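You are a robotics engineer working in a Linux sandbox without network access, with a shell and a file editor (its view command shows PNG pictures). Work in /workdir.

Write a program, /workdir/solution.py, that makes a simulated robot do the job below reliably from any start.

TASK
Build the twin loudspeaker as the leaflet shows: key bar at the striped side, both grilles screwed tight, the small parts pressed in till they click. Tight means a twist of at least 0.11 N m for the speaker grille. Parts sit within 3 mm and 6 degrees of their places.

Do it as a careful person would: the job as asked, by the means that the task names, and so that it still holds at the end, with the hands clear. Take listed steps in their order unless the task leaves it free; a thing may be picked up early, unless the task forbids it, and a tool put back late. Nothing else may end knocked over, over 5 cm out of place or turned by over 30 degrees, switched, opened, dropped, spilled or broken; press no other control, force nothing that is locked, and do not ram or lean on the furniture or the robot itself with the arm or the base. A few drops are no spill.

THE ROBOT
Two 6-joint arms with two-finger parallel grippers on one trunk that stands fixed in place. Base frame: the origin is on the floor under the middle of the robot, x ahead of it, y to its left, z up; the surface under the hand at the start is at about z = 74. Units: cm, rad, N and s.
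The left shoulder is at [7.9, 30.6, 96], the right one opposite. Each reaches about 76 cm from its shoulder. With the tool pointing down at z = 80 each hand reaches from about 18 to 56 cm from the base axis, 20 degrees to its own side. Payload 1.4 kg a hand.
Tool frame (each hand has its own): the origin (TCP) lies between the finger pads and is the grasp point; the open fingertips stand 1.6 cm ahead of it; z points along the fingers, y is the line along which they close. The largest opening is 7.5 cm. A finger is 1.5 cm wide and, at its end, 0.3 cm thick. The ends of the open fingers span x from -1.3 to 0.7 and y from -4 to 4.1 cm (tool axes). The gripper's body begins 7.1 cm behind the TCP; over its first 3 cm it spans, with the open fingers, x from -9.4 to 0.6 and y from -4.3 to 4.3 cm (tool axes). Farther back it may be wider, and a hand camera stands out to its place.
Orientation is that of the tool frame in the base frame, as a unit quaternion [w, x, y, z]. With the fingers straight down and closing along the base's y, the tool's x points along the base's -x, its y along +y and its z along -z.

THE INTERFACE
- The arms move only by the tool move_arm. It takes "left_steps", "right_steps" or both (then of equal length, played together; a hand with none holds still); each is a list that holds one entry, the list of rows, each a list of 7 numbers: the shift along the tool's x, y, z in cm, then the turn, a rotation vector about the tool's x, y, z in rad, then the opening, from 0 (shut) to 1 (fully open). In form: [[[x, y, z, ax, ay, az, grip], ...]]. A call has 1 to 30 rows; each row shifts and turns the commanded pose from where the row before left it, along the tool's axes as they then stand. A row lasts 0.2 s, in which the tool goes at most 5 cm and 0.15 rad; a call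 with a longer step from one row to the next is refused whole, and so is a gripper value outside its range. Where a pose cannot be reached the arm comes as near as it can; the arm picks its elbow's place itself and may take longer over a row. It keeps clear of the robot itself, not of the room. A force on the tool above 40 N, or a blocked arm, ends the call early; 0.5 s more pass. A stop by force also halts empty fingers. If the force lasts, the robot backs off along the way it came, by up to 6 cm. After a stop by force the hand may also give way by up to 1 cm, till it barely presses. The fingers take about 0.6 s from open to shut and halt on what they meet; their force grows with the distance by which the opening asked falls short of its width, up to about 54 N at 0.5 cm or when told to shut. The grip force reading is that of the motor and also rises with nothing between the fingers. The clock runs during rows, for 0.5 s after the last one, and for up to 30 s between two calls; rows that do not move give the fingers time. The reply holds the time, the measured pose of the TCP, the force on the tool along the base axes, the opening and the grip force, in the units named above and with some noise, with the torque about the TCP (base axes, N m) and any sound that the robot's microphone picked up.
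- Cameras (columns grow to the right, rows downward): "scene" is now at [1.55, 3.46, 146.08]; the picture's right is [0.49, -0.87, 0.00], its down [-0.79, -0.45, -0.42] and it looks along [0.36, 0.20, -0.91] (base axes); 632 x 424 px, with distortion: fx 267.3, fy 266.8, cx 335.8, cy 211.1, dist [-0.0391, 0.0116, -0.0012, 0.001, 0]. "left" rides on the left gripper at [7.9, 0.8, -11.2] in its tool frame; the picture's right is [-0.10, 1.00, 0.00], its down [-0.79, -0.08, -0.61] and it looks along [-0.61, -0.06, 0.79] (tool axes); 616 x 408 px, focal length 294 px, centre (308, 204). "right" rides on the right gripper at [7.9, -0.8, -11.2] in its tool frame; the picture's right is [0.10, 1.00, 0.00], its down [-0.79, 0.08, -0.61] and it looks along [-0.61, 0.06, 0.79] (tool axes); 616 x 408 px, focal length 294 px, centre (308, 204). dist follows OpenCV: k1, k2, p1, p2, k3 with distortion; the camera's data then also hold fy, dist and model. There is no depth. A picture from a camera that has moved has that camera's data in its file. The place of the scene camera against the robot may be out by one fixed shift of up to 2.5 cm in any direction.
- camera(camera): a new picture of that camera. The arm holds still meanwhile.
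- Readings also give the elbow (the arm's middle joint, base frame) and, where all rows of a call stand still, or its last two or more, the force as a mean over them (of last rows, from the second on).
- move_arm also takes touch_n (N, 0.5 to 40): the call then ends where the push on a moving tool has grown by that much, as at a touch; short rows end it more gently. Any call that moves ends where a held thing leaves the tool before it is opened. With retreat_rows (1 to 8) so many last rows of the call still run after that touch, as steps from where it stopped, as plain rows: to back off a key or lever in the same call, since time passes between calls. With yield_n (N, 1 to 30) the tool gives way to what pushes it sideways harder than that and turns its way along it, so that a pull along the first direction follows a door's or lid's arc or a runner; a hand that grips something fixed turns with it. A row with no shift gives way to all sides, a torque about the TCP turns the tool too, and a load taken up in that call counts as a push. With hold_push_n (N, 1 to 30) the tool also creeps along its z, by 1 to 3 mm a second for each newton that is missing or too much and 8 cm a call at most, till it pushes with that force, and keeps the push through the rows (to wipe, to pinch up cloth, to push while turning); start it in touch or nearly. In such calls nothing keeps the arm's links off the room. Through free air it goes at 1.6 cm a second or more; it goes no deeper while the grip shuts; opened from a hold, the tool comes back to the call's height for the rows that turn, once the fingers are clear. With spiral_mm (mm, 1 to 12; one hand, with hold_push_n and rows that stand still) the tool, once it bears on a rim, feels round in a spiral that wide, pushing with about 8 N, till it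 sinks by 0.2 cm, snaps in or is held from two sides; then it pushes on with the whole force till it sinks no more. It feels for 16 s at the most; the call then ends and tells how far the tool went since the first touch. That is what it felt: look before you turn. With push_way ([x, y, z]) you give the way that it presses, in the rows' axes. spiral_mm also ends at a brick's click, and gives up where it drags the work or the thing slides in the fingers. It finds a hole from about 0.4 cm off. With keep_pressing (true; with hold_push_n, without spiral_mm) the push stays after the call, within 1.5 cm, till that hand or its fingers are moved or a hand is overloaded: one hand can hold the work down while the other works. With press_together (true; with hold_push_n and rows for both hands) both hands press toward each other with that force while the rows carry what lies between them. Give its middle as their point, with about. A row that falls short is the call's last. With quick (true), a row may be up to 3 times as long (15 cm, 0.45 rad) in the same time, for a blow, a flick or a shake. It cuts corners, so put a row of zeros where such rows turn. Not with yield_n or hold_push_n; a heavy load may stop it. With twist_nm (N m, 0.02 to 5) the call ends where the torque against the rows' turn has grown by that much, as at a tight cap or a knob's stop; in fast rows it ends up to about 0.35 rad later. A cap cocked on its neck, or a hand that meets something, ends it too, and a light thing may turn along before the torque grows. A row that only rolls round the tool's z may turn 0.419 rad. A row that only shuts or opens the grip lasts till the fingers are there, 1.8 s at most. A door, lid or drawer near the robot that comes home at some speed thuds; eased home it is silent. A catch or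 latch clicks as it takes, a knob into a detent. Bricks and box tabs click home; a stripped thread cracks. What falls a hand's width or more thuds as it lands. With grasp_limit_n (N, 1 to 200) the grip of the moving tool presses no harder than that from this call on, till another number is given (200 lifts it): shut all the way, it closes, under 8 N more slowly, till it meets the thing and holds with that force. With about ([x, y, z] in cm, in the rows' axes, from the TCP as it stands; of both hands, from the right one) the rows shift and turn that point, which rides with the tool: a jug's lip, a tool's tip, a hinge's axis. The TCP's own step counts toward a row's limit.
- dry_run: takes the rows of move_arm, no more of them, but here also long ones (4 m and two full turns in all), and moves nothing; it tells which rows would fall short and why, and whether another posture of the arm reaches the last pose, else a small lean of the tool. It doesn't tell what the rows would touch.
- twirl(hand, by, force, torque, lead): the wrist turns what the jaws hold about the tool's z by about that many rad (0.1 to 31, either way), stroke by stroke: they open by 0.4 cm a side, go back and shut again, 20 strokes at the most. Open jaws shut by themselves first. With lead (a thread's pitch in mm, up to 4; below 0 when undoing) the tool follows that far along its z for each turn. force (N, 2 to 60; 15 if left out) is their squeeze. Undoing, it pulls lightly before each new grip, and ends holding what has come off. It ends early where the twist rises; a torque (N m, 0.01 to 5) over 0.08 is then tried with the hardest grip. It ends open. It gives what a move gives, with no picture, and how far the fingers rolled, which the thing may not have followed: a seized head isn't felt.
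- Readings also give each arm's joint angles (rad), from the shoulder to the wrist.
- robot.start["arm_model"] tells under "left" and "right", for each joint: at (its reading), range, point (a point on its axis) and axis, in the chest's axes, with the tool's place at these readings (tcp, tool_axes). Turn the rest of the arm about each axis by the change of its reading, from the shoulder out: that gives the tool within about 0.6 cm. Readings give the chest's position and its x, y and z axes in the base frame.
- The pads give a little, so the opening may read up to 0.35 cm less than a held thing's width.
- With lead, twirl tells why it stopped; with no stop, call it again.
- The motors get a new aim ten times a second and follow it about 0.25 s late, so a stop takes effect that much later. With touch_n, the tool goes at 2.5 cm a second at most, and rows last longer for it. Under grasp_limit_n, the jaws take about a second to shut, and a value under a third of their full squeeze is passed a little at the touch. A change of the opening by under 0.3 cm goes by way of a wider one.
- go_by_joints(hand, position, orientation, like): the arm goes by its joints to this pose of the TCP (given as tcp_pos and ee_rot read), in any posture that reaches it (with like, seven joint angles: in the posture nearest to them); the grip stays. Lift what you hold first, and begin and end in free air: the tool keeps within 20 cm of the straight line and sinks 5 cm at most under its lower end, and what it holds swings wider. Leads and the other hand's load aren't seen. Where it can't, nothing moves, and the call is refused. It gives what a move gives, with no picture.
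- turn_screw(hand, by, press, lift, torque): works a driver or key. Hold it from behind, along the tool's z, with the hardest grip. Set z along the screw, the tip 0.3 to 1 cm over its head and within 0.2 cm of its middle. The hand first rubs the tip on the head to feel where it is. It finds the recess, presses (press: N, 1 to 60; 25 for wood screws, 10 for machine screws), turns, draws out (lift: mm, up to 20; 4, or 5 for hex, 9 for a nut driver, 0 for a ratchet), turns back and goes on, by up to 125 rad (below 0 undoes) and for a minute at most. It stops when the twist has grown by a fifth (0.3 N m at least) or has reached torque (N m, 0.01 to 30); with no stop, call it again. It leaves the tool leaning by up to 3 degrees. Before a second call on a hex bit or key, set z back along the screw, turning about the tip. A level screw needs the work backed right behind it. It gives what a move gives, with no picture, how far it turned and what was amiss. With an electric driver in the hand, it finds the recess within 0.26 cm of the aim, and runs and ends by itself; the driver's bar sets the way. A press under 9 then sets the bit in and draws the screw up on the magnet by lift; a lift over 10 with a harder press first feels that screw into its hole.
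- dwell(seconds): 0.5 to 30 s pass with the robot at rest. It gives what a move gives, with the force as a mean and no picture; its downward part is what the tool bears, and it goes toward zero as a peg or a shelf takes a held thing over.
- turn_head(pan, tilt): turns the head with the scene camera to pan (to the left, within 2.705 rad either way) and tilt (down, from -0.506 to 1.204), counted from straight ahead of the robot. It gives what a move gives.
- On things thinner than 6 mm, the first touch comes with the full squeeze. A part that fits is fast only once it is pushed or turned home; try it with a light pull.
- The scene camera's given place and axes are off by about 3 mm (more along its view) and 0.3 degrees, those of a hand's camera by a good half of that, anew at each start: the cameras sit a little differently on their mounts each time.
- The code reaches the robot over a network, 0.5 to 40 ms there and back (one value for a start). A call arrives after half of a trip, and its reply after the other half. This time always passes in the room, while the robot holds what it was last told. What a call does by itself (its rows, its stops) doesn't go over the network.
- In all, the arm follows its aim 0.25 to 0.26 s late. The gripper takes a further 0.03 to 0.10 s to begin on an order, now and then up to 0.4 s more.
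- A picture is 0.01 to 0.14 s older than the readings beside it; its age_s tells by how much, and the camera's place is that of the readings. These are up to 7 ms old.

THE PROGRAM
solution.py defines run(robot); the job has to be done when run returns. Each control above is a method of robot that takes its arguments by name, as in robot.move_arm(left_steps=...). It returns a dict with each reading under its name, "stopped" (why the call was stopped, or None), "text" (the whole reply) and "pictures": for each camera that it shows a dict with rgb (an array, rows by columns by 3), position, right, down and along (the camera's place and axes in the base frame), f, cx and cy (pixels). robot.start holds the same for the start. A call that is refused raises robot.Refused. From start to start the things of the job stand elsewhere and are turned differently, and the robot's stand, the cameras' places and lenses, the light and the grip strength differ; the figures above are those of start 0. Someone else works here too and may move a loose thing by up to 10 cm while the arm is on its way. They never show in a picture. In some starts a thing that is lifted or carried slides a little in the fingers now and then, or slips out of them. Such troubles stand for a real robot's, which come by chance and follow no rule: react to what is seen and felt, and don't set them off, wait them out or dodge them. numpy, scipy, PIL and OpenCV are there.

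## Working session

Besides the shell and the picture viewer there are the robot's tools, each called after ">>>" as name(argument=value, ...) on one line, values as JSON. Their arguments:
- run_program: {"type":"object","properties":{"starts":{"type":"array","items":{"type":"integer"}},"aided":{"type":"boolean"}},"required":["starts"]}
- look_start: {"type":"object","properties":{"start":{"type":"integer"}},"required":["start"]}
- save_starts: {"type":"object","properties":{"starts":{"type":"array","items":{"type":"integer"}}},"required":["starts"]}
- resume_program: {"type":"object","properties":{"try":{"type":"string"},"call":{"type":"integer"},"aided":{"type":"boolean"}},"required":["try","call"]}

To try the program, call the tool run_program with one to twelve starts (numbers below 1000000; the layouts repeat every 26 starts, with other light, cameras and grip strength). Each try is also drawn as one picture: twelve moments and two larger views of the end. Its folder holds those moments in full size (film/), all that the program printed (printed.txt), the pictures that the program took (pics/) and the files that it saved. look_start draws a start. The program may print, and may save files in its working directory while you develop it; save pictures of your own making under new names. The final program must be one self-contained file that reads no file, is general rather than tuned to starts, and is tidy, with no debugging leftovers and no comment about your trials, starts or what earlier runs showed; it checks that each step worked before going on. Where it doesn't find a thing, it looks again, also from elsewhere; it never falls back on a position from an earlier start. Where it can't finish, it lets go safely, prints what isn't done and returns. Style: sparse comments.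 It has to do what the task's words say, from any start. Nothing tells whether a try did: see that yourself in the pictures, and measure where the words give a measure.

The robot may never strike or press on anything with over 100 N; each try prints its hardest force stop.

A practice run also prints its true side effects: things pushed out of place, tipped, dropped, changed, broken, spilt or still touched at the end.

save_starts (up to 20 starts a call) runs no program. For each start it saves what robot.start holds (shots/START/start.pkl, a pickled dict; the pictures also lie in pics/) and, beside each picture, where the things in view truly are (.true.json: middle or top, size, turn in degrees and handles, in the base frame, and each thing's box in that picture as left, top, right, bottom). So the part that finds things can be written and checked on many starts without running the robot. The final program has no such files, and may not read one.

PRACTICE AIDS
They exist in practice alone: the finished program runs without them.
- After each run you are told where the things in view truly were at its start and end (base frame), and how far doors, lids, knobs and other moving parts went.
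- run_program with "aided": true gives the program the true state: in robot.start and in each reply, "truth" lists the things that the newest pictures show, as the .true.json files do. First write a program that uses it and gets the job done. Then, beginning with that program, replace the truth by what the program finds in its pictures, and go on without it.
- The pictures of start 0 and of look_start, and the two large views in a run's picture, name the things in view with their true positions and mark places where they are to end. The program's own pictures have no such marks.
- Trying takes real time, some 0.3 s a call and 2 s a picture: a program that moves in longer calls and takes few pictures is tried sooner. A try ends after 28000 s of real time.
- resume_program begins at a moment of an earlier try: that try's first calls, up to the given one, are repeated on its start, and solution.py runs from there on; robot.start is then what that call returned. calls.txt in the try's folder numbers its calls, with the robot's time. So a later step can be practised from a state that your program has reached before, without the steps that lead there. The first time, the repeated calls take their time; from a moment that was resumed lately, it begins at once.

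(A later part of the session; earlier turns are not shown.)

>>> run_program(starts=[9,12,22,25], aided=true)

```text
start 9: the program ran to its end; ended at 396 s after 207 calls; force stops 0; side effects: none; picture: runs/045_start9/film.png
truly, at the start (base frame, cm): speaker case middle [57.0, 14.8, 76.5], turned 0.0 degrees; battery pack middle [68.4, 47.3, 74.9], turned -63.0 degrees; amplifier board middle [47.3, 51.7, 74.7], turned 67.0 degrees; damping pad middle [65.3, 57.4, 75.0], turned -124.0 degrees; damping pad middle [29.9, 55.0, 75.0], turned 13.0 degrees; baffle plate middle [42.3, 33.2, 74.7], turned 33.0 degrees; speaker driver middle [35.2, 3.6, 75.5], turned -30.0 degrees; speaker driver middle [77.1, -8.5, 75.5], turned -32.0 degrees; radio module middle [46.5, -11.0, 74.9], turned -66.0 degrees; push rivet middle [41.2, -3.6, 75.0], turned -141.0 degrees; push rivet middle [26.1, -1.0, 75.0], turned 35.0 degrees; push rivet middle [27.8, -26.9, 75.0], turned -50.0 degrees; push rivet middle [42.7, 6.8, 75.0], turned -14.0 degrees; speaker grille middle [36.1, -17.1, 74.6], turned 172.0 degrees; speaker grille middle [39.4, -35.5, 74.6], turned -167.0 degrees; tweeter middle [65.6, -1.2, 75.1], turned 82.0 degrees
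truly, at the end (base frame, cm): speaker case middle [57.0, 14.8, 76.5], turned 0.0 degrees; battery pack middle [68.4, 47.3, 74.9], turned -63.0 degrees; amplifier board middle [47.3, 51.7, 74.7], turned 67.0 degrees; damping pad middle [59.7, 54.8, 75.0], turned -128.0 degrees; damping pad middle [29.9, 55.0, 75.0], turned 13.0 degrees; baffle plate middle [42.3, 33.2, 74.7], turned 33.0 degrees; speaker driver middle [35.2, 3.6, 75.5], turned -30.0 degrees; speaker driver middle [77.3, -8.3, 75.5], turned -21.0 degrees; radio module middle [46.5, -11.0, 74.9], turned -66.0 degrees; push rivet middle [41.2, -3.6, 75.0], turned -141.0 degrees; push rivet middle [26.1, -1.0, 75.0], turned 35.0 degrees; push rivet middle [27.8, -26.9, 75.0], turned -50.0 degrees; push rivet middle [42.7, 6.8, 75.0], turned -14.0 degrees; speaker grille middle [36.1, -17.1, 74.6], turned 172.0 degrees; speaker grille middle [39.4, -35.5, 74.6], turned -167.0 degrees; tweeter middle [60.1, -3.9, 75.1], turned 82.0 degrees
[77.3, -8.4, 75.5], -29.0, 0)]
now driver at 77.3, -9.0 far 74.3 tilt 0
rake driver at 77.3, -9.0 False pitch 63 [ 0.05 -0.28  1.58] depth 0.8 2.5 [ 0.11 -0.01 -0.02] [-1.2  0.2  2.4] 135 
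  #137 move_arm stopped in row 7 (right hand): the arm was blocked (hand on something outside); the commanded pose is now the measured one
  #138 move_arm stopped in row 18 (right hand): the arm was blocked (hand on something outside); the commanded pose is now the measured one
  drawn [-2.38 -0.52  0.33] [1.2 1.1 0.7] 138 
  rethink driver [77.63 -8.86] 0 1 m0.77 margin 42 of 74 ['0.77/0.56'] [('driver', 68)]
  rethink driver [77.63 -8.87] 0 2 m0.76 margin 79 of 147 ['0.77/0.56', '0.75/0.58'] [('driver', 69)]
TRUTH [('speaker ', [77.4, -8.3, 75.5], -21.0, 0)]
now driver at 77.5, -8.9 far 74.6 tilt 0
rake driver at 77.5, -8.9 False pitch 66 [ 0.05 -0.28  1.58] depth 0.8 2.5 [ 0.08 -0.06 -0.17] [-12.9  -3.7   5.8] 155 
  #157 move_arm stopped in row 7 (right hand): the arm was blocked (hand on something outside); the commanded pose is now the measured one
  drawn [-2.77 -0.73 -0.47] [7.  3.  3.1] 158 
  rethink driver [77.53 -8.85] 0 1 m0.74 margin 40 of 73 ['0.74/0.58'] [('driver', 67)]
  rethink driver [77.52 -8.84] 0 2 m0.74 margin 79 of 147 ['0.74/0.58', '0.75/0.58'] [('driver', 70)]
TRUTH [('speaker ', [77.3, -8.3, 75.5], -21.0, 0)]
now driver at 77.4, -8.9 far 74.5 tilt 0
FAR tweeter at 65.7, -1.6 66.13149690366986 168
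TRUTH [('tweeter', [65.6, -1.2, 75.1], 82.0, 0)]
rake tweeter at 65.7, -1.6 True pitch 40 [0.05 0.28 1.58] depth 2.7 6.5 [-0.15 -0.09 -0.5 ] [-8.8 -4.1  1.7] 174 
  drawn [-5.9  -2.94 -0.14] [ 5.1  3.2 -1.4] 177 
  rethink tweeter [60.33 -4.32] 0 1 m0.67 margin 25 of 57 ['0.67/0.39'] [('tweeter', 170)]
  rethink tweeter [60.31 -4.5 ] 0 2 m0.69 margin 52 of 90 ['0.67/0.39', '0.71/0.14'] [('tweeter', 168)]
TRUTH [('tweeter', [60.1, -3.9, 75.1], 82.0, 0)]
now tweeter at 60.3, -4.5 far 60.0 tilt 0
FAR pad at 65.7, 57.1 65.5811254200513 188
TRUTH [('damping ', [65.3, 57.4, 75.0], -124.0, 0)]
rake pad at 65.7, 57.0 True pitch 40 [0.05 0.28 1.58] depth 3.9 6.5 [0.21 0.11 0.17] [-12.1  -7.1   4.6] 195 
  drawn [-5.55 -2.74  0.23] [5.5 2.1 2.2] 198 
  rethink pad [59.84 54.34] 0 1 m0.68 margin 25 of 164 ['0.68/0.74'] [('pad', 79)]
  rethink pad [60.03 54.4 ] 0 2 m0.73 margin 63 of 268 ['0.68/0.74', '0.78/0.52'] [('pad', 95)]
TRUTH [('damping ', [59.7, 54.8, 75.0], -128.0, 0)]
now pad at 60.0, 54.3 far 59.2 tilt 0
== state end after call 207 real 423 s, cpu 60

start 12: the program ran to its end; ended at 206 s after 95 calls; force stops 0; side effects: none; picture: runs/045_start12/film.png
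truly, at the start (base frame, cm): speaker case middle [54.7, 5.9, 76.5], turned 107.0 degrees; battery pack middle [35.7, 7.5, 74.9], turned 141.0 degrees; amplifier board middle [54.1, 38.2, 74.7], turned -38.0 degrees; damping pad middle [41.5, 16.5, 75.0], turned 121.0 degrees; damping pad middle [51.6, 23.0, 75.0], turned 77.0 degrees; baffle plate middle [35.7, 41.3, 74.7], turned 70.0 degrees; speaker driver middle [36.4, -20.1, 75.5], turned 43.0 degrees; speaker driver middle [29.7, -5.0, 75.5], turned 50.0 degrees; radio module middle [77.7, -34.1, 74.7], turned 137.0 degrees; push rivet middle [45.6, -21.5, 75.0], turned 25.0 degrees; push rivet middle [35.4, -40.6, 75.0], turned -140.0 degrees; push rivet middle [65.0, -18.7, 75.0], turned -135.0 degrees; push rivet middle [62.0, -11.0, 75.0], turned 153.0 degrees; speaker grille middle [43.5, -29.3, 74.6], turned 131.0 degrees; speaker grille middle [56.5, -47.0, 74.6], turned 143.0 degrees; tweeter middle [27.9, -33.1, 75.1], turned 142.0 degrees
truly, at the end (base frame, cm): speaker case middle [54.7, 5.9, 76.5], turned 107.0 degrees; battery pack middle [35.7, 7.5, 74.9], turned 141.0 degrees; amplifier board middle [54.1, 38.2, 74.7], turned -38.0 degrees; damping pad middle [41.5, 16.5, 75.0], turned 121.0 degrees; damping pad middle [51.6, 23.0, 75.0], turned 77.0 degrees; baffle plate middle [35.7, 41.3, 74.7], turned 70.0 degrees; speaker driver middle [36.4, -20.1, 75.5], turned 43.0 degrees; speaker driver middle [29.7, -5.0, 75.5], turned 50.0 degrees; radio module middle [66.1, -34.9, 74.6], turned 155.0 degrees; push rivet middle [45.6, -21.5, 75.0], turned 25.0 degrees; push rivet middle [35.4, -40.6, 75.0], turned -140.0 degrees; push rivet middle [65.0, -18.7, 75.0], turned -135.0 degrees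; push rivet middle [62.0, -11.0, 75.0], turned 153.0 degrees; speaker grille middle [43.5, -29.3, 74.6], turned 131.0 degrees; speaker grille middle [56.5, -47.0, 74.6], turned 143.0 degrees; tweeter middle [27.9, -33.1, 75.1], turned 142.0 degrees
6 of 31 ['0.72/0.50'] [('rivet', 180)]
  rethink tube [ 43.78 -41.71] 0 2 m0.64 margin 80 of 139 ['0.59/0.72', '0.67/0.62'] [('tube', 74)]
  rethink driver [ 36.39 -20.04] 0 1 m0.91 margin 82 of 118 ['0.91/0.54'] [('driver', 180)]
  rethink rivet [ 35.27 -40.76] 0 2 m0.68 margin 59 of 81 ['0.66/0.79', '0.70/0.28'] [('rivet', 87)]
  rethink red [ 41.76 -37.4 ] 0 2 m0.77 margin 26 of 60 ['0.79/0.63', '0.76/0.44'] [('red', 65)]
  rethink knob [ 56.11 -33.78] 0 2 m0.78 margin 23 of 62 ['0.77/0.53', '0.80/0.26'] [('knob', 92)]
  rethink radio [ 77.1  -34.24] 0 1 m0.67 margin 32 of 42 ['0.67/0.38'] [('radio', 180)]
  rethink tweeter [ 27.99 -33.11] 0 1 m0.81 margin 14 of 52 ['0.81/0.56'] [('tweeter', 69)]
  rethink rivet [ 62.09 -11.14] 0 2 m0.76 margin 39 of 57 ['0.79/0.31', '0.75/-0.01'] [('rivet', 91)]
[leaflet at 81.3, -1.9, case at 54.9, 5.8, rack at 54.1, -20.1, baffle at 36.4, 41.1, amplifier at 54.7, 38.0, pad at 51.8, 23.0, battery at 35.9, 7.4, driver at 29.8, -5.0, pad at 41.7, 16.5, white at 38.6, -1.8, rivet at 65.0, -18.9, grille at 56.4, -47.3, yellow at 48.7, -38.0, grille at 43.5, -29.4, rivet at 45.6, -21.7, tube at 43.7, -41.8, driver at 36.4, -20.1, rivet at 35.3, -40.8, red at 41.8, -37.4, knob at 56.1, -33.8, radio at 77.2, -34.3, tweeter at 28.0, -33.1, rivet at 62.1, -11.2]
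== state inspected after call 57 real 162 s, cpu 38
FAR radio at 77.2, -34.3 71.31599425428716 57
TRUTH [('radio mo', [77.7, -34.1, 74.7], 137.0, 0)]
rake radio at 77.6, -34.3 True pitch 57 [0.05 0.28 1.58] depth 2.6 6.5 [ 0.13  0.02 -0.04] [6.7 0.2 0.2] 63 
  drawn [-6.56  0.58 -0.28] [ 6.5 -0.9 -4.1] 66 
  rethink radio [ 71.33 -34.71] 36 1 m0.58 margin 18 of 27 ['0.58/0.27'] [('white', 69)]
  rethink radio [ 71.5  -34.76] 37 2 m0.55 margin 34 of 50 ['0.58/0.27', '0.52/0.32'] [('rivet', 92)]
TRUTH [('radio mo', [71.5, -34.4, 74.6], 134.0, 37)]
now radio at 71.4, -34.8 far 65.6 tilt 38
rake radio at 71.4, -34.8 True pitch 37 [0.05 0.28 1.58] depth 2.7 6.5 [ 0.1  -0.   -0.21] [ 1.2 -0.8  2.3] 84 
  drawn [-6.33  0.28 -0.05] [ 3.7 -0.8 -1.7] 87 
  rethink white [ 64.86 -36.54] 87 1 m0.53 margin 2 of 12 ['0.53/-0.04'] [('rivet', 76)]
TRUTH [('radio mo', [66.1, -34.9, 74.6], 155.0, 37)]
Traceback (most recent call last):
  File "solution.py", line 3092, in run
    t=min(W.named(name),key=lambda u:norm(u.centre-c));print('now',t,'far %.1f tilt %.0f'%(far(t),np.degrees(t.pose.tilt)))
ValueError: min() iterable argument is empty
== state end after call 95 real 232 s, cpu 44

start 22: the program ran to its end; ended at 642 s after 223 calls; force stops 0; side effects: none; picture: runs/045_start22/film.png
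truly, at the start (base frame, cm): speaker case middle [54.0, 10.0, 76.5], turned -104.0 degrees; battery pack middle [54.8, 54.0, 74.9], turned -13.0 degrees; amplifier board middle [70.3, 21.9, 74.7], turned 107.0 degrees; damping pad middle [74.7, 38.0, 75.0], turned 129.0 degrees; damping pad middle [37.3, 35.7, 75.0], turned 52.0 degrees; baffle plate middle [47.0, 35.5, 74.7], turned -89.0 degrees; speaker driver middle [41.9, -12.0, 75.5], turned -91.0 degrees; speaker driver middle [35.8, 12.8, 75.5], turned 134.0 degrees; radio module middle [67.8, -8.3, 74.7], turned 166.0 degrees; push rivet middle [71.7, -1.9, 75.0], turned -148.0 degrees; push rivet middle [49.7, -29.7, 75.0], turned 58.0 degrees; push rivet middle [43.7, -31.1, 75.0], turned -43.0 degrees; push rivet middle [48.0, -24.6, 75.0], turned -85.0 degrees; speaker grille middle [37.5, -28.5, 74.6], turned -166.0 degrees; speaker grille middle [43.0, -41.1, 74.6], turned -162.0 degrees; tweeter middle [40.8, -5.1, 75.1], turned 130.0 degrees
truly, at the end (base frame, cm): speaker case middle [54.0, 10.0, 76.5], turned -104.0 degrees; battery pack middle [54.8, 54.0, 74.9], turned -13.0 degrees; amplifier board middle [70.3, 21.9, 74.7], turned 107.0 degrees; damping pad middle [69.3, 36.0, 75.0], turned 143.0 degrees; damping pad middle [37.3, 35.7, 75.0], turned 52.0 degrees; baffle plate middle [47.0, 35.5, 74.7], turned -89.0 degrees; speaker driver middle [41.9, -12.0, 75.5], turned -91.0 degrees; speaker driver middle [35.8, 12.8, 75.5], turned 134.0 degrees; radio module middle [66.2, -9.3, 74.6], turned 164.0 degrees; push rivet middle [64.7, -2.8, 74.5], turned -136.0 degrees; push rivet middle [50.7, -23.7, 75.0], turned -107.0 degrees; push rivet middle [43.7, -31.1, 75.0], turned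 -43.0 degrees; push rivet middle [48.0, -24.6, 75.0], turned -85.0 degrees; speaker grille middle [37.5, -28.5, 74.6], turned -166.0 degrees; speaker grille middle [43.0, -41.1, 74.6], turned -162.0 degrees; tweeter middle [40.8, -5.1, 75.1], turned 130.0 degrees
1 of 27 ['0.54/0.21'] [('red', 65)]
  rethink knob [61.62 -7.7 ] 43 1 m0.70 margin 3 of 9 ['0.70/-0.00'] [('rivet', 92)]
  rethink rivet [64.45 -3.6 ] 71 1 m0.71 margin 11 of 16 ['0.71/-0.05'] [('white', 66)]
  rethink radio [65.5  -9.95] 39 1 m0.52 margin 9 of 23 ['0.52/0.33'] [('knob', 47)]
  rethink rivet [64.28 -3.73] 69 2 m0.67 margin 14 of 31 ['0.70/-0.06', '0.64/0.14'] [('white', 61)]
  rethink radio [65.13 -9.16] 105 1 m0.53 margin 6 of 14 ['0.53/0.24'] [('rivet', 72)]
  rethink rivet [ 41.81 -11.28] 0 1 m0.60 margin 1 of 16 ['0.60/-0.10'] [('knob', 0)]
  rethink radio [65.11 -9.15] 103 2 m0.52 margin 11 of 25 ['0.53/0.24', '0.52/0.18'] [('white', 64)]
  rethink radio [65.61 -9.94] 40 3 m0.49 margin 23 of 56 ['0.40/-0.44', '0.44/-0.37', '0.53/0.41'] [('radio', 101)]
  rethink white [45.52  0.23] 90 1 m0.53 margin 4 of 16 ['0.53/0.69'] [('white', 64)]
  rethink knob [ 40.81 -14.32] 0 1 m0.56 margin 8 of 17 ['0.56/-0.07'] [('rivet', 74)]
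  rethink battery [ 62.12 -17.57] 88 1 m0.62 margin 14 of 222 ['0.62/0.66'] [('battery', 180)]
  rethink rivet [67.42 -7.95] 0 1 m0.57 margin 4 of 14 ['0.57/-0.08'] [('radio', 0)]
  rethink rivet [67.3  0.9] 78 1 m0.57 margin 1 of 11 ['0.57/0.12'] [('white', 0)]
  rethink rivet [67.42 -7.95] 0 1 m0.57 margin 3 of 14 ['0.57/-0.08'] [('white', 0)]
  rethink white [65.99 -2.57] 0 1 m0.50 margin 2 of 10 ['0.50/-0.37'] [('white', 62)]
  rethink white [ 65.06 -11.12] 70 1 m0.74 margin 2 of 12 ['0.74/-0.15'] [('white', 0)]
  rethink yellow [66.51  7.95] 0 1 m0.72 margin 16 of 29 ['0.72/0.71'] [('yellow', 64)]
  rethink rivet [64.11 -4.25] 72 1 m0.78 margin 7 of 16 ['0.78/0.11'] [('white', 0)]
  rethink radio [65.31 -9.98] 29 2 m0.52 margin 37 of 54 ['0.53/0.21', '0.52/0.28'] [('rivet', 96)]
  rethink knob [ 56.11 -32.64] 0 1 m0.70 margin 14 of 43 ['0.70/0.41'] [('knob', 46)]
  rethink knob [ 56.2  -32.77] 0 2 m0.61 margin 32 of 70 ['0.70/0.41', '0.52/0.31'] [('tweeter', 171)]
  rethink radio [ 65.44 -10.06] 39 3 m0.50 margin 35 of 73 ['0.41/0.22', '0.54/0.28', '0.54/0.28'] [('rivet', 93)]
  rethink rivet [64.29 -3.87] 66 2 m0.75 margin 39 of 52 ['0.79/0.10', '0.74/0.27'] [('white', 0)]
TRUTH [('radio mo', [66.2, -9.3, 74.6], 164.0, 37)]
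Traceback (most recent call last):
  File "solution.py", line 3092, in run
    t=min(W.named(name),key=lambda u:norm(u.centre-c));print('now',t,'far %.1f tilt %.0f'%(far(t),np.degrees(t.pose.tilt)))
ValueError: min() iterable argument is empty
== state end after call 223 real 753 s, cpu 245

start 25: the program ran to its end; ended at 436 s after 189 calls; force stops 0; side effects: none; picture: runs/045_start25/film.png
truly, at the start (base frame, cm): speaker case middle [32.6, 26.8, 76.5], turned -180.0 degrees; amplifier board middle [54.8, 55.4, 74.7], turned -123.0 degrees; damping pad middle [65.6, 73.1, 75.0], turned 44.0 degrees; damping pad middle [51.8, 34.4, 75.0], turned -47.0 degrees; baffle plate middle [34.2, 62.1, 74.7], turned -61.0 degrees; speaker driver middle [26.8, 38.8, 75.5], turned 122.0 degrees; speaker driver middle [35.4, 15.5, 75.5], turned -66.0 degrees; radio module middle [49.1, -17.0, 74.7], turned 135.0 degrees; push rivet middle [47.1, 51.7, 75.0], turned -162.0 degrees; push rivet middle [57.7, 25.8, 75.0], turned -62.0 degrees; push rivet middle [35.0, -22.7, 75.0], turned 0.0 degrees; push rivet middle [51.8, 23.5, 75.0], turned 151.0 degrees; speaker grille middle [36.2, 4.5, 74.6], turned 53.0 degrees; speaker grille middle [35.4, -15.5, 74.6], turned 89.0 degrees; tweeter middle [57.4, -1.5, 75.1], turned -148.0 degrees; bass tube middle [57.9, 19.1, 75.7], turned -124.0 degrees
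truly, at the end (base frame, cm): speaker case middle [32.6, 26.8, 76.5], turned -180.0 degrees; battery pack middle [40.9, 83.3, 74.9], turned 144.0 degrees; amplifier board middle [54.8, 55.4, 74.7], turned -123.0 degrees; damping pad middle [40.7, 43.7, 75.0], turned 30.0 degrees; damping pad middle [51.8, 34.4, 75.0], turned -47.0 degrees; baffle plate middle [34.2, 62.1, 74.7], turned -61.0 degrees; speaker driver middle [26.8, 38.8, 75.5], turned 122.0 degrees; speaker driver middle [35.4, 15.5, 75.5], turned -66.0 degrees; radio module middle [49.1, -17.0, 74.7], turned 135.0 degrees; push rivet middle [35.0, -22.7, 75.0], turned 0.0 degrees; speaker grille middle [36.2, 4.5, 74.6], turned 53.0 degrees; speaker grille middle [35.4, -15.5, 74.6], turned 89.0 degrees; tweeter middle [57.4, -1.5, 75.1], turned -148.0 degrees; bass tube middle [57.9, 19.1, 75.7], turned -124.0 degrees; volume knob middle [48.8, -9.2, 75.1], turned 58.0 degrees
 [6.1 4.9 1.4] 98 
  rethink pad [63.93 72.22] 0 1 m0.77 margin 26 of 69 ['0.77/0.76'] [('pad', 91)]
  rethink pad [63.6  72.17] 0 2 m0.81 margin 49 of 128 ['0.77/0.76', '0.85/0.65'] [('pad', 91)]
TRUTH [('damping ', [63.8, 71.9, 75.0], 44.0, 0)]
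now pad at 63.6, 72.1 far 71.3 tilt 0
rake pad at 63.6, 72.2 True pitch 63 [ 0.05 -0.28  1.58] depth 3.9 4.5 [0.2  0.16 0.27] [-0.4  0.8  2. ] 111 
  drawn [-3.6  -2.51  0.06] [ 6.4  4.8 -0.8] 114 
  rethink pad [60.03 69.78] 0 1 m0.74 margin 32 of 102 ['0.74/0.75'] [('pad', 91)]
  rethink pad [60.03 69.8 ] 0 2 m0.77 margin 62 of 178 ['0.74/0.75', '0.81/0.59'] [('pad', 86)]
TRUTH [('damping ', [60.3, 69.4, 75.0], 43.0, 0)]
now pad at 60.0, 69.8 far 67.0 tilt 0
shift pad at 60.0, 69.8 left pitch 46 [40. 44. 74.] tilt 0
  grip miss [-1.02 -0.    0.38]  width 2.34 of 2.4 22.3 133
   held match 0.60 of 32 5 [ 1.2  -0.01  1.59] [ 0.36 -2.85 30.36]  137
  set down [ 3.29 -0.28  0.63] [ 0.2  -1.04 -0.27]
SHIFTED pad at 40.4, 44.0
FAR red at 68.1, -4.8 67.02844973049147 145
TRUTH [('red butt', [68.5, -5.0, 74.8], -107.0, 0)]
rake red at 68.2, -4.8 True pitch 37 [0.05 0.28 1.58] depth 2.0 6.5 [ 0.63  0.28 -0.28] [10.   3.9 -1.4] 155 
  drawn [-5.61 -2.23  0.22] [ 6.9  3.4 -0.9] 158 
  rethink red [62.82 -6.73] 0 1 m0.57 margin 9 of 29 ['0.57/0.37'] [('red', 64)]
  rethink red [62.76 -6.09] 0 2 m0.46 margin 2 of 35 ['0.57/0.37', '0.32/0.44'] [('red', 65)]
  rethink red [63.26 -7.12] 0 3 m0.41 margin 7 of 40 ['0.57/0.37', '0.33/0.43', '0.30/0.35'] [('red', 60)]
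  rethink rivet [49.72 -9.89] 91 1 m0.42 margin 3 of 12 ['0.42/0.17'] [('knob', 180)]
  rethink rivet [ 49.47 -10.03] 92 2 m0.39 margin 3 of 9 ['0.45/0.09', '0.29/-0.22'] [('knob', 180)]
  rethink red [63.3 -6.5] 64 3 m0.40 margin 2 of 30 ['0.42/0.50', '0.37/0.33', '0.40/0.63'] [('red', 90)]
TRUTH []
Traceback (most recent call last):
  File "solution.py", line 3092, in run
    t=min(W.named(name),key=lambda u:norm(u.centre-c));print('now',t,'far %.1f tilt %.0f'%(far(t),np.degrees(t.pose.tilt)))
ValueError: min() iterable argument is empty
FAR battery at 41.3, 84.8 65.20196105174547 175
TRUTH [('battery ', [41.3, 84.2, 74.9], 142.0, 0)]
  rethink battery [40.89 83.9 ] 0 1 m0.71 margin 36 of 184 ['0.71/0.55'] [('battery', 180)]
  rethink battery [40.71 83.87] 0 2 m0.68 margin 66 of 307 ['0.71/0.55', '0.66/0.37'] [('battery', 180)]
TRUTH [('battery ', [40.9, 83.3, 74.9], 144.0, 0)]
now battery at 40.7, 83.9 far 64.2 tilt 0
== state end after call 189 real 463 s, cpu 75
```

```bash
cd /workdir; ls; wc -l src/*; cat mk.sh
```

```text
__pycache__
a_.py
aims.py
an.sh
b1.txt
b2.txt
bench.py
cal.py
cal1.py
cal2.py
cal20.pkl
cal25.pkl
cal3.py
cal4.py
col.py
col2.py
crops.py
data.py
depth.py
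dev
e1.py
e10.py
e11.py
e12.py
e2.py
e3.py
e4.py
e5.py
e6.py
e7.py
e8.py
e9.py
f1.py
f2.py
f3.py
fa.py
fit_case.py
fit_finger.py
fit_knob.py
fit_parts.py
fit_pins.py
fit_pins2.py
fit_pins3.py
gap.py
grid.py
idt.py
idw.py
ins.sh
k1.py
k2.py
k3.py
kc.py
kn.py
lagchk.py
lg.sh
lib.py
lv.py
mk.sh
mont.py
off.py
ov.py
p1.py
p2.py
p3.py
padcal.pkl
padcal.py
padcal2.py
pics
pin.py
q1.py
q10.py
q11.py
q12.py
q13.py
q14.py
q15.py
q16.py
q17.py
q2.py
q3.py
q4.py
q5.py
q6.py
q7.py
q8.py
q9.py
r1.py
r2.py
runs
seen.py
shots
side.py
solution.py
src
src_036
src_037
src_041
src_044
start0
sub.py
sv.py
t1.py
truths.py
v
zo.py
zz.py
   152 src/a_geom.py
   334 src/b_track.py
    60 src/c_hand.py
   202 src/d_parts.py
    78 src/e_belief.py
   285 src/f_arm.py
   109 src/g_things.py
   219 src/h_find.py
   162 src/i_sight.py
   322 src/j_motion.py
   288 src/k_plan.py
   496 src/l_handle.py
   289 src/m_job.py
  2996 total
#!/bin/bash
# concatenate src (+ an optional dev file that overrides run) into solution.py
cat src/*.py "$@" > solution.py; python -m py_compile solution.py
```

```bash
cd /workdir; cat src/k_plan.py
```

```text
# ---------------------------------------------------------------- choosing grips and places

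TURNS = (0, 0.3, -0.3, 0.6, -0.6, 0.9, -0.9, 1.2, -1.2, 1.5, -1.5, 1.85, -1.85)
PITCHES = (0.17, 0.0, 0.32, -0.2, 0.46, 0.58, 0.7, 0.8, 0.9, -0.4, -0.55)


class Seat:
    """Where a part belongs on its host, how deep it goes in and how much play it has there.
    press, for a part that clicks in, is the height at which fingertips push it home and how far apart.
    thread is how much further down a part screws. The finer the fit, the less the hand should lean,
    since its camera can't tell distance."""

    def __init__(self, name, on, at, depth, play, press=None, thread=0.0):
        self.name, self.on, self.local = name, on, Pose(at)
        self.depth, self.play, self.press, self.thread, self.thing = depth, play, press, thread, None
        self.short = 0.45 * depth if press else 0.05 if thread else 0.6
        self.lean = 0.3 if play < 0.15 else 0.6

    @property
    def host(self):
        return self.on.thing if isinstance(self.on, Seat) else self.on

    @property
    def pose(self):
        return self.host.pose @ self.local


class Grip:
    """A way to hold a thing: the tool's pose and the middle of the grip, in the thing's frame."""

    def __init__(self, arm, tool, point, width, cost):
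        self.arm, self.tool, self.point, self.width, self.cost = arm, tool, np.array(point, float), width, cost
        self.strain, self.opening = cost, None


class Place:
    """Where a held thing is to go, how far short of it the fingers let it come, and how wide they may open there."""

    def __init__(self, pose, cost, short, opening):
        self.pose, self.cost, self.short, self.opening = pose, cost, short, opening


def heading(R):
    return np.arctan2(-R[0, 1], R[1, 1])


def pitch_of(R):
    return np.arctan2(-R[2, 0], -R[2, 2])


def way_out(R):
    """The steepest way along which open fingers slide off what lies between them."""
    return unit(UP - R[2, 1] * R[:, 1])


class Planner(Motion):
    @staticmethod
    def strain(arm, pose):
        """What it costs to work with the tool at this pose; infinite if it can't be done."""
        q = arm.joints(pose, 0.04)
        if q is None or arm.joints(pose.shifted(3 * UP), 0.01) is None:
            return np.inf
        margin = np.minimum(q - Q_LO, Q_HI - q)
        pitch = pitch_of(pose.R)
        return 4 * np.maximum(0.2 - margin, 0).sum() + 2 * max(0.65 + BEND - q[2], 0) + 0.12 * abs(q[5]) \
            + 0.3 * abs(q[4] - PI / 2) + abs(pitch - 0.15) + 2 * max(pitch - 0.5, 0) + max(-pitch, 0)

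    def hand_gap(self, arm, pose, width, obstacles, table=True):
        pts, room = arm.points(width)
        gap = self.clearance(pose(pts), room, obstacles, 1.5, False)
        return min(gap, (pose(pts)[:, 2] - room).min() - TABLE + 0.2) if table else gap

    def grips(self, thing):
        """All grips that an arm can reach, the best first. Whether they are free is left to vet."""
        pose, out = thing.pose, []
        for rank, (point, closing, width, reach) in enumerate(thing.kind.grips):
            spot, any_way = pose(point), closing is None and abs(pose.R[2, 2]) > 0.97
            for arm in self.arms:
                azimuth, far = bearing(arm, spot)
                if any_way:
                    ways = [rz(azimuth + turn)[:, 1] for turn in TURNS]
                else:
                    y = unit(np.cross(UP, pose.R[:, 2])) if closing is None else pose.R @ rz(closing)[:, 0]
                    ways = [y, -y] if abs(y[2]) < 0.75 else []
                for y in ways * int(far < 73):
                    z = unit(y * y[2] - UP)
                    for pitch in PITCHES:
                        R = np.c_[np.cross(y, z), y, z] @ ry(-pitch)
                        tool = Pose(spot - R @ [0.05 + 0.25 * np.sin(pitch), 0, reach], R)
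                        tool.p[2] += max(TABLE + 0.14 - tool(finger_points(width))[:, 2].min(), 0)
                        cost = self.strain(arm, tool) + 0.1 * rank + thing.kind.mass * 1.5 * norm((spot - thing.centre)[:2])
                        if cost < np.inf:
                            out.append(Grip(arm, pose.inv @ tool, point, width, cost))
        return sorted(out, key=lambda g: g.cost)

    def vet(self, thing, grip, obstacles):
        """Find how wide the fingers may open on their way to a grip."""
        for rise in np.arange(0, 0.4 if thing.parent is None else 0.6, 0.05):
            lifted = grip.tool.shifted(rise * thing.pose.R[2])
            if thing.shape.distance(lifted(finger_points(grip.width + 0.5))).min() > 0.1 and (
                    thing.parent is None or self.hand_gap(grip.arm, thing.pose @ lifted, grip.width + 0.4, obstacles) > 0.2):
                break
        else:
            return False
        arm, tool = grip.arm, thing.pose @ lifted
        up = way_out(tool.R)
        for penalty, extra in ((0, 1.8), (0.2, 1.2), (0.7, 0.7), (1.5, 0.4)):
            opening = min(grip.width + extra, OPEN)
            gap = min(self.hand_gap(arm, tool.shifted(h * up), w, obstacles)
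                      for h, w in ((0, opening), (0, grip.width), (1.5, opening), (3, opening)))
            swept = np.concatenate([tool.shifted(h * up)(finger_points(opening)) for h in (0, 0.6, 1.3, 2)])
            if gap > 0.2 and thing.shape.distance(thing.pose.inv(swept)).min() > 0.09:
                view = max(self.hiding(tool.shifted(h * up)(arm.mount.p), thing.centre, thing) for h in (1, 3))
                grip.tool, grip.opening = lifted, opening
                grip.cost += penalty + 2 * max(0.3 - gap, 0) + 3 * view + max(0.8 - opening + grip.width, 0)
                grip.cost += 1.5 * sum(a is arm and norm(tool.minus(p) * [1, 1, 1, 6, 6, 6]) < 2.2 for a, p in self.failed_grips)
                return view < 1.5
        return False

    def place(self, grip, pose, obstacles, short=0.0, limit=np.inf):
        """Whether the grip can bring its thing to within short above this pose."""
        arm, tool = grip.arm, pose @ grip.tool
        if limit <= 0 or not -0.7 < pitch_of(tool.R) < 1.2 or abs(tool.R[2, 1]) > 0.75:
            return None
        cost = self.strain(arm, tool) + 2 * abs(tool.R[2, 1])
        if TRUNK.hides(pose.p + circle(0, 0, 1, 0, 4), tool(arm.mount.p), 0.4).any():
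            return None
        rise = 0.0
        while rise <= short and cost + rise < limit:
            gap = self.hand_gap(arm, tool.shifted(rise * UP), grip.width, obstacles)
            for penalty, extra in ((0, 1.0), (0.4, 0.5)) * int(gap > 0.04):
                opening = min(grip.width + extra, OPEN)
                if all(self.hand_gap(arm, tool.shifted((rise + h) * UP), opening, obstacles) > (0.12 if h else 0.04) for h in (0, 0.5, 2)):
                    beside = self.hand_gap(arm, tool.shifted((rise + 0.5) * UP), grip.width, obstacles)
                    return Place(pose, cost + penalty + rise + 6 * max(0.3 - beside, 0), rise, opening)
            rise += max(0.06, 0.05 - gap)
        return None

    def placing(self, grip, kind, pose, obstacles, short=0.1, limit=np.inf):
        """The best place among those that the thing's symmetry makes alike, or None."""
        y = grip.tool.R[:, 1]
        if kind.period:
            turns = np.arange(0, 6.28, kind.period)
        elif abs(pose.R[2, 2]) > 0.97:
            turns = (bearing(grip.arm, pose.p)[0] - heading(pose.R @ grip.tool.R) + np.array(TURNS)) * np.sign(pose.R[2, 2])
        else:
            turns = np.arctan2(pose.R[2, 1], pose.R[2, 0]) - np.arctan2(y[1], y[0]) + np.array([PI / 2, -PI / 2])
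        best = None
        for turn in turns:
            found = self.place(grip, pose @ Pose(R=rz(turn)), obstacles, short, limit)
            if found and found.cost < limit:
                best, limit = found, found.cost
        return best

    def offers(self, thing, obstacles):
        """The free grips, about the best first, without those that a round thing makes alike."""
        given = []
        for grip in self.grips(thing):
            key = grip.arm, round(pitch_of(thing.pose.R @ grip.tool.R), 2), round(grip.point[2], 1)
            if given.count(key) < 3 and self.vet(thing, grip, obstacles):
                if not thing.kind.period and abs(thing.pose.R[2, 2]) > 0.97:
                    given += [key] * (3 if grip.cost < grip.strain + 0.1 else 1)
                given += [key] * int(grip.strain > 3)
                yield grip

    def choose(self, thing, pose, short=0.1, offers=None, obstacles=None, lean=np.inf):
        """The cheapest way to bring a thing to a pose in one move: cost, grip and place."""
        obstacles, best = obstacles or self.obstacles(thing), (np.inf, None, None)
        for grip in offers or self.offers(thing, obstacles):
            if grip.strain > best[0]:
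                break
            cost = grip.cost + 0.2 * (grip.arm not in self.unparked) + 20 * max(pitch_of(grip.tool.R) - lean, 0)
            place = self.placing(grip, thing.kind, pose, obstacles, short, best[0] - cost)
            if place:
                best = cost + place.cost, grip, place
        return best

    def raking(self, thing):
        """How to draw a part nearer: the arm, its pose with the shut fingers sloping down over the part, their lowest point,
        and whether that lies behind the part or only on it. On its side the hand reaches furthest. None if there's no way."""
        arm, obstacles = min(self.arms, key=lambda a: bearing(a, thing.centre)[1]), self.obstacles(thing)
        azimuth, top = bearing(arm, thing.centre)[0], thing.pose(thing.kind.hull)[:, 2].max()
        ahead = rz(azimuth)[:, 0]
        edge = 0.1 * (thing.shape.distance(thing.pose.inv(thing.centre + np.outer(np.arange(0.1, 4, 0.1), ahead))) < 0.4).sum()
        depths = [edge + 1.0, edge + 0.6, edge + 0.2] + [d for d in np.arange(0.8, 0.7 - edge, -0.4) if d < edge - 0.6]
        for depth, pitch, turn, side in product(depths, np.arange(0.55, 1.25, 0.05), (0, 0.2, -0.2), (1, -1, 0)):
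            R, tip = stance(azimuth + turn, pitch) @ rz(side * PI / 2), np.array([0.05 if side else 0.5, -0.28 * side, TIP])
            drop = np.clip((depth - edge + 0.4) / np.tan(pitch + 0.17), 0, top - TABLE - 0.2)
            tool = Pose(np.r_[thing.centre[:2], top - drop] + depth * ahead - R @ tip, R)
            if arm.joints(tool, 0.05) is not None and self.hand_gap(arm, tool, 0, obstacles) > 0.3 and all(
                    self.hand_gap(arm, tool.shifted(-h * ahead - 0.5 * UP), 0, obstacles, False) > 0.3 for h in (0, 2.5)):
                return arm, tool, tip, depth > edge
        return None

    def room_at(self, points, but, keep_off=None):
        """How far each point of the table is from everything on it, and from the case if it stood at keep_off."""
        P = np.c_[points, np.full(len(points), TABLE + 0.3)]
        out = np.minimum(self.inland(P), P[:, 0] - 19)
        if keep_off is not None:
            out = np.minimum(out, norm(np.maximum(np.abs(keep_off.inv(P)[:, :2]) - [11.3, 5.8], 0)) - 0.7)
        for t in self.things:
            if t is not but and t.parent is None:
                lo, hi, Q = t.kind.hull.min(0)[:2], t.kind.hull.max(0)[:2], t.pose.inv(P)[:, :2]
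                gap = norm(Q - np.clip(Q, lo, hi)) if t.name in LARGE else norm((P - t.centre)[:, :2]) - t.kind.radius
                out = np.minimum(out, gap - 1.0 * (t.name in ("case", "leaflet")))
        return out

    def spots(self, thing, toward, keep_off=None):
        """Free spots of the table within easy reach as cost, place and turn (None for any), the best first."""
        grid = np.stack(np.meshgrid(np.arange(26, 58, 2.0), np.arange(-56, 57, 2.0)), -1).reshape(-1, 2)
        far = np.array([norm(grid - shoulder(arm.side)[:2]) for arm in toward]).min(0)
        grid, far = grid[(far < 56) & (far > 24)], far[(far < 56) & (far > 24)]
        cost = 0.12 * np.maximum(far - 43, 0) + 0.1 * np.maximum(30 - far, 0) + 0.02 * norm(grid - thing.centre[:2])
        if thing.name in SMALL:
            room = self.room_at(grid, thing, keep_off) - thing.kind.radius
            out = [(c + 0.25 * max(5.5 - r, 0), p, None) for c, p, r in zip(cost, grid, room) if r > 1.5]
        else:
            plan = np.array([(x, y, 0) for x in np.linspace(-11, 11, 11) for y in np.linspace(-5.5, 5.5, 6)])
            out = []
            for yaw in np.arange(12) * PI / 12:
                room = self.room_at((grid[:, None] + (plan @ rz(yaw).T)[:, :2]).reshape(-1, 2), thing, keep_off)
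                out += [(c + 0.5 * max(3 - r, 0), p, yaw) for c, p, r in zip(cost, grid, room.reshape(len(grid), -1).min(1)) if r > 1.0]
        return sorted(out, key=lambda o: o[0])

    def staging(self, thing, seat=None, keep_off=None):
        """The cheapest way to put a thing down elsewhere, from where it goes well to its seat: cost, grip and place."""
        kind, here, obstacles = thing.kind, thing.local, self.obstacles(thing)
        offers = list(self.offers(thing, obstacles))
        toward = [min(self.arms, key=lambda a: bearing(a, seat.pose.p)[1])] if seat else self.arms
        spots, options = [], []
        for cost, spot, yaw in self.spots(thing, toward, keep_off) + self.spots(thing, self.arms, keep_off):
            reached = any(bearing(arm, np.r_[spot, 0])[1] < 60 for arm in {g.arm for g in offers})
            if reached and len(spots) < 6 and all(norm(spot - p) > 9 or yaw != y for _, p, y in spots):
                spots.append((cost, spot, yaw))
        for cost, spot, yaw in spots * bool(offers):
            for R in kind.rests[:1] if here.tilt < 0.1 else kind.rests + kind.leans * int(here.tilt > 2):
                level = abs(R[2, 2]) > 0.999
                for turn in np.arange(0, kind.period + 0.01 if level else 6.28, PI / 6) if yaw is None else (yaw, yaw + PI):
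                    pose = kind.resting(*spot, rz(turn) @ R)
                    first, grip, place = self.choose(thing, pose, 0.1, offers, obstacles)
                    if grip and (norm(pose.p - here.p) > 5 or norm(place.pose.minus(here)[3:]) > 0.4):
                        options.append((first + cost, grip, place))
        best = np.inf, None, None
        for cost, grip, place in sorted(options, key=lambda o: o[0])[:40]:
            if cost + 0.5 < best[0]:
                thing.local = place.pose
                onward = self.choose(thing, seat.pose, seat.short, lean=seat.lean)[0] if seat else np.inf
                thing.local = here
                best = min(best, (cost + min(onward, 7 * bool(seat) + 4 * place.pose.tilt), grip, place), key=lambda o: o[0])
        return best

    def accessible(self, seat, obstacles):
        """Whether some grip leaves room for the hand at a seat."""
        thing = self.named(seat.name)[0]
        here, thing.local = thing.local, seat.pose
        grips, thing.local = self.grips(thing), here
        high = seat.pose.shifted(seat.short * UP)
        return any(self.hand_gap(g.arm, high @ g.tool, g.width + 1, obstacles) > 0.2 for g in grips if g.cost < 1.3)

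    def bench_spots(self, case):
        """Poses for the case in good reach of the arms, with what stands in their way, the best first."""
        out, pose = [], case.local
        others = [t for t in self.things if t is not case and t.parent is None]
        skins = [t.pose(t.kind.skin if t.name in LARGE else t.kind.centre[None]) for t in others]
        marks = np.array([(*p, 0) for p in COLLARS + POSTS])
        corners = np.array([(x, y, 0) for x in (-11.3, 11.3) for y in (-5.8, 5.8)])
        bases = np.array([shoulder(side)[:2] for side in SIDES])
        P = np.concatenate(skins)
        starts = np.cumsum([0] + [len(s) for s in skins])[:-1]
        size = np.array([0 if t.name in LARGE else t.kind.radius for t in others])
        fixed = np.array([t.name in ("rack", "leaflet") for t in others])
        dear = np.array([9.0 if t.name == "baffle" else 4.0 if t.kind.size < 3.5 else 2.5 for t in others])
        poses = [flat(x, y, pose.yaw + turn) for x in np.arange(24, 48, 2.0) for y in np.arange(-24, 25, 2.0)
                 for turn in np.radians(np.arange(-90, 91, 15))]
        for at in poses + [pose]:
            far = norm(at(marks)[:, None, :2] - bases)
            if far[:2].min(1).max() > 45.5 or far.min() < 24 or self.inland(at(corners)).min() < 0.5 or at(corners)[:, 0].min() < 19:
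                continue
            gap = np.minimum.reduceat(norm(np.maximum(np.abs(at.inv(P)[:, :2]) - [11.3, 5.8], 0)), starts) - size
            blocked = (gap < 1.2) & (at is not pose)
            if not (blocked & fixed).any():
                cost = dear[blocked].sum() + 0.6 * (np.maximum(3.5 - gap, 0) * ~blocked * ~fixed).sum() \
                    + 0.2 * np.maximum(far.max(0) - 48, 0).sum() + 1.5 * (at is not pose) + 0.5 * abs(wrap(at.yaw - pose.yaw)) \
                    + 0.5 * max(far[:2].min(1).max() - 42, 0) + 0.3 * max(23 - at(corners)[:, 0].min(), 0)
                out.append((cost, at, [t for t, b in zip(others, blocked) if b]))
        return sorted(out, key=lambda o: o[0])
```

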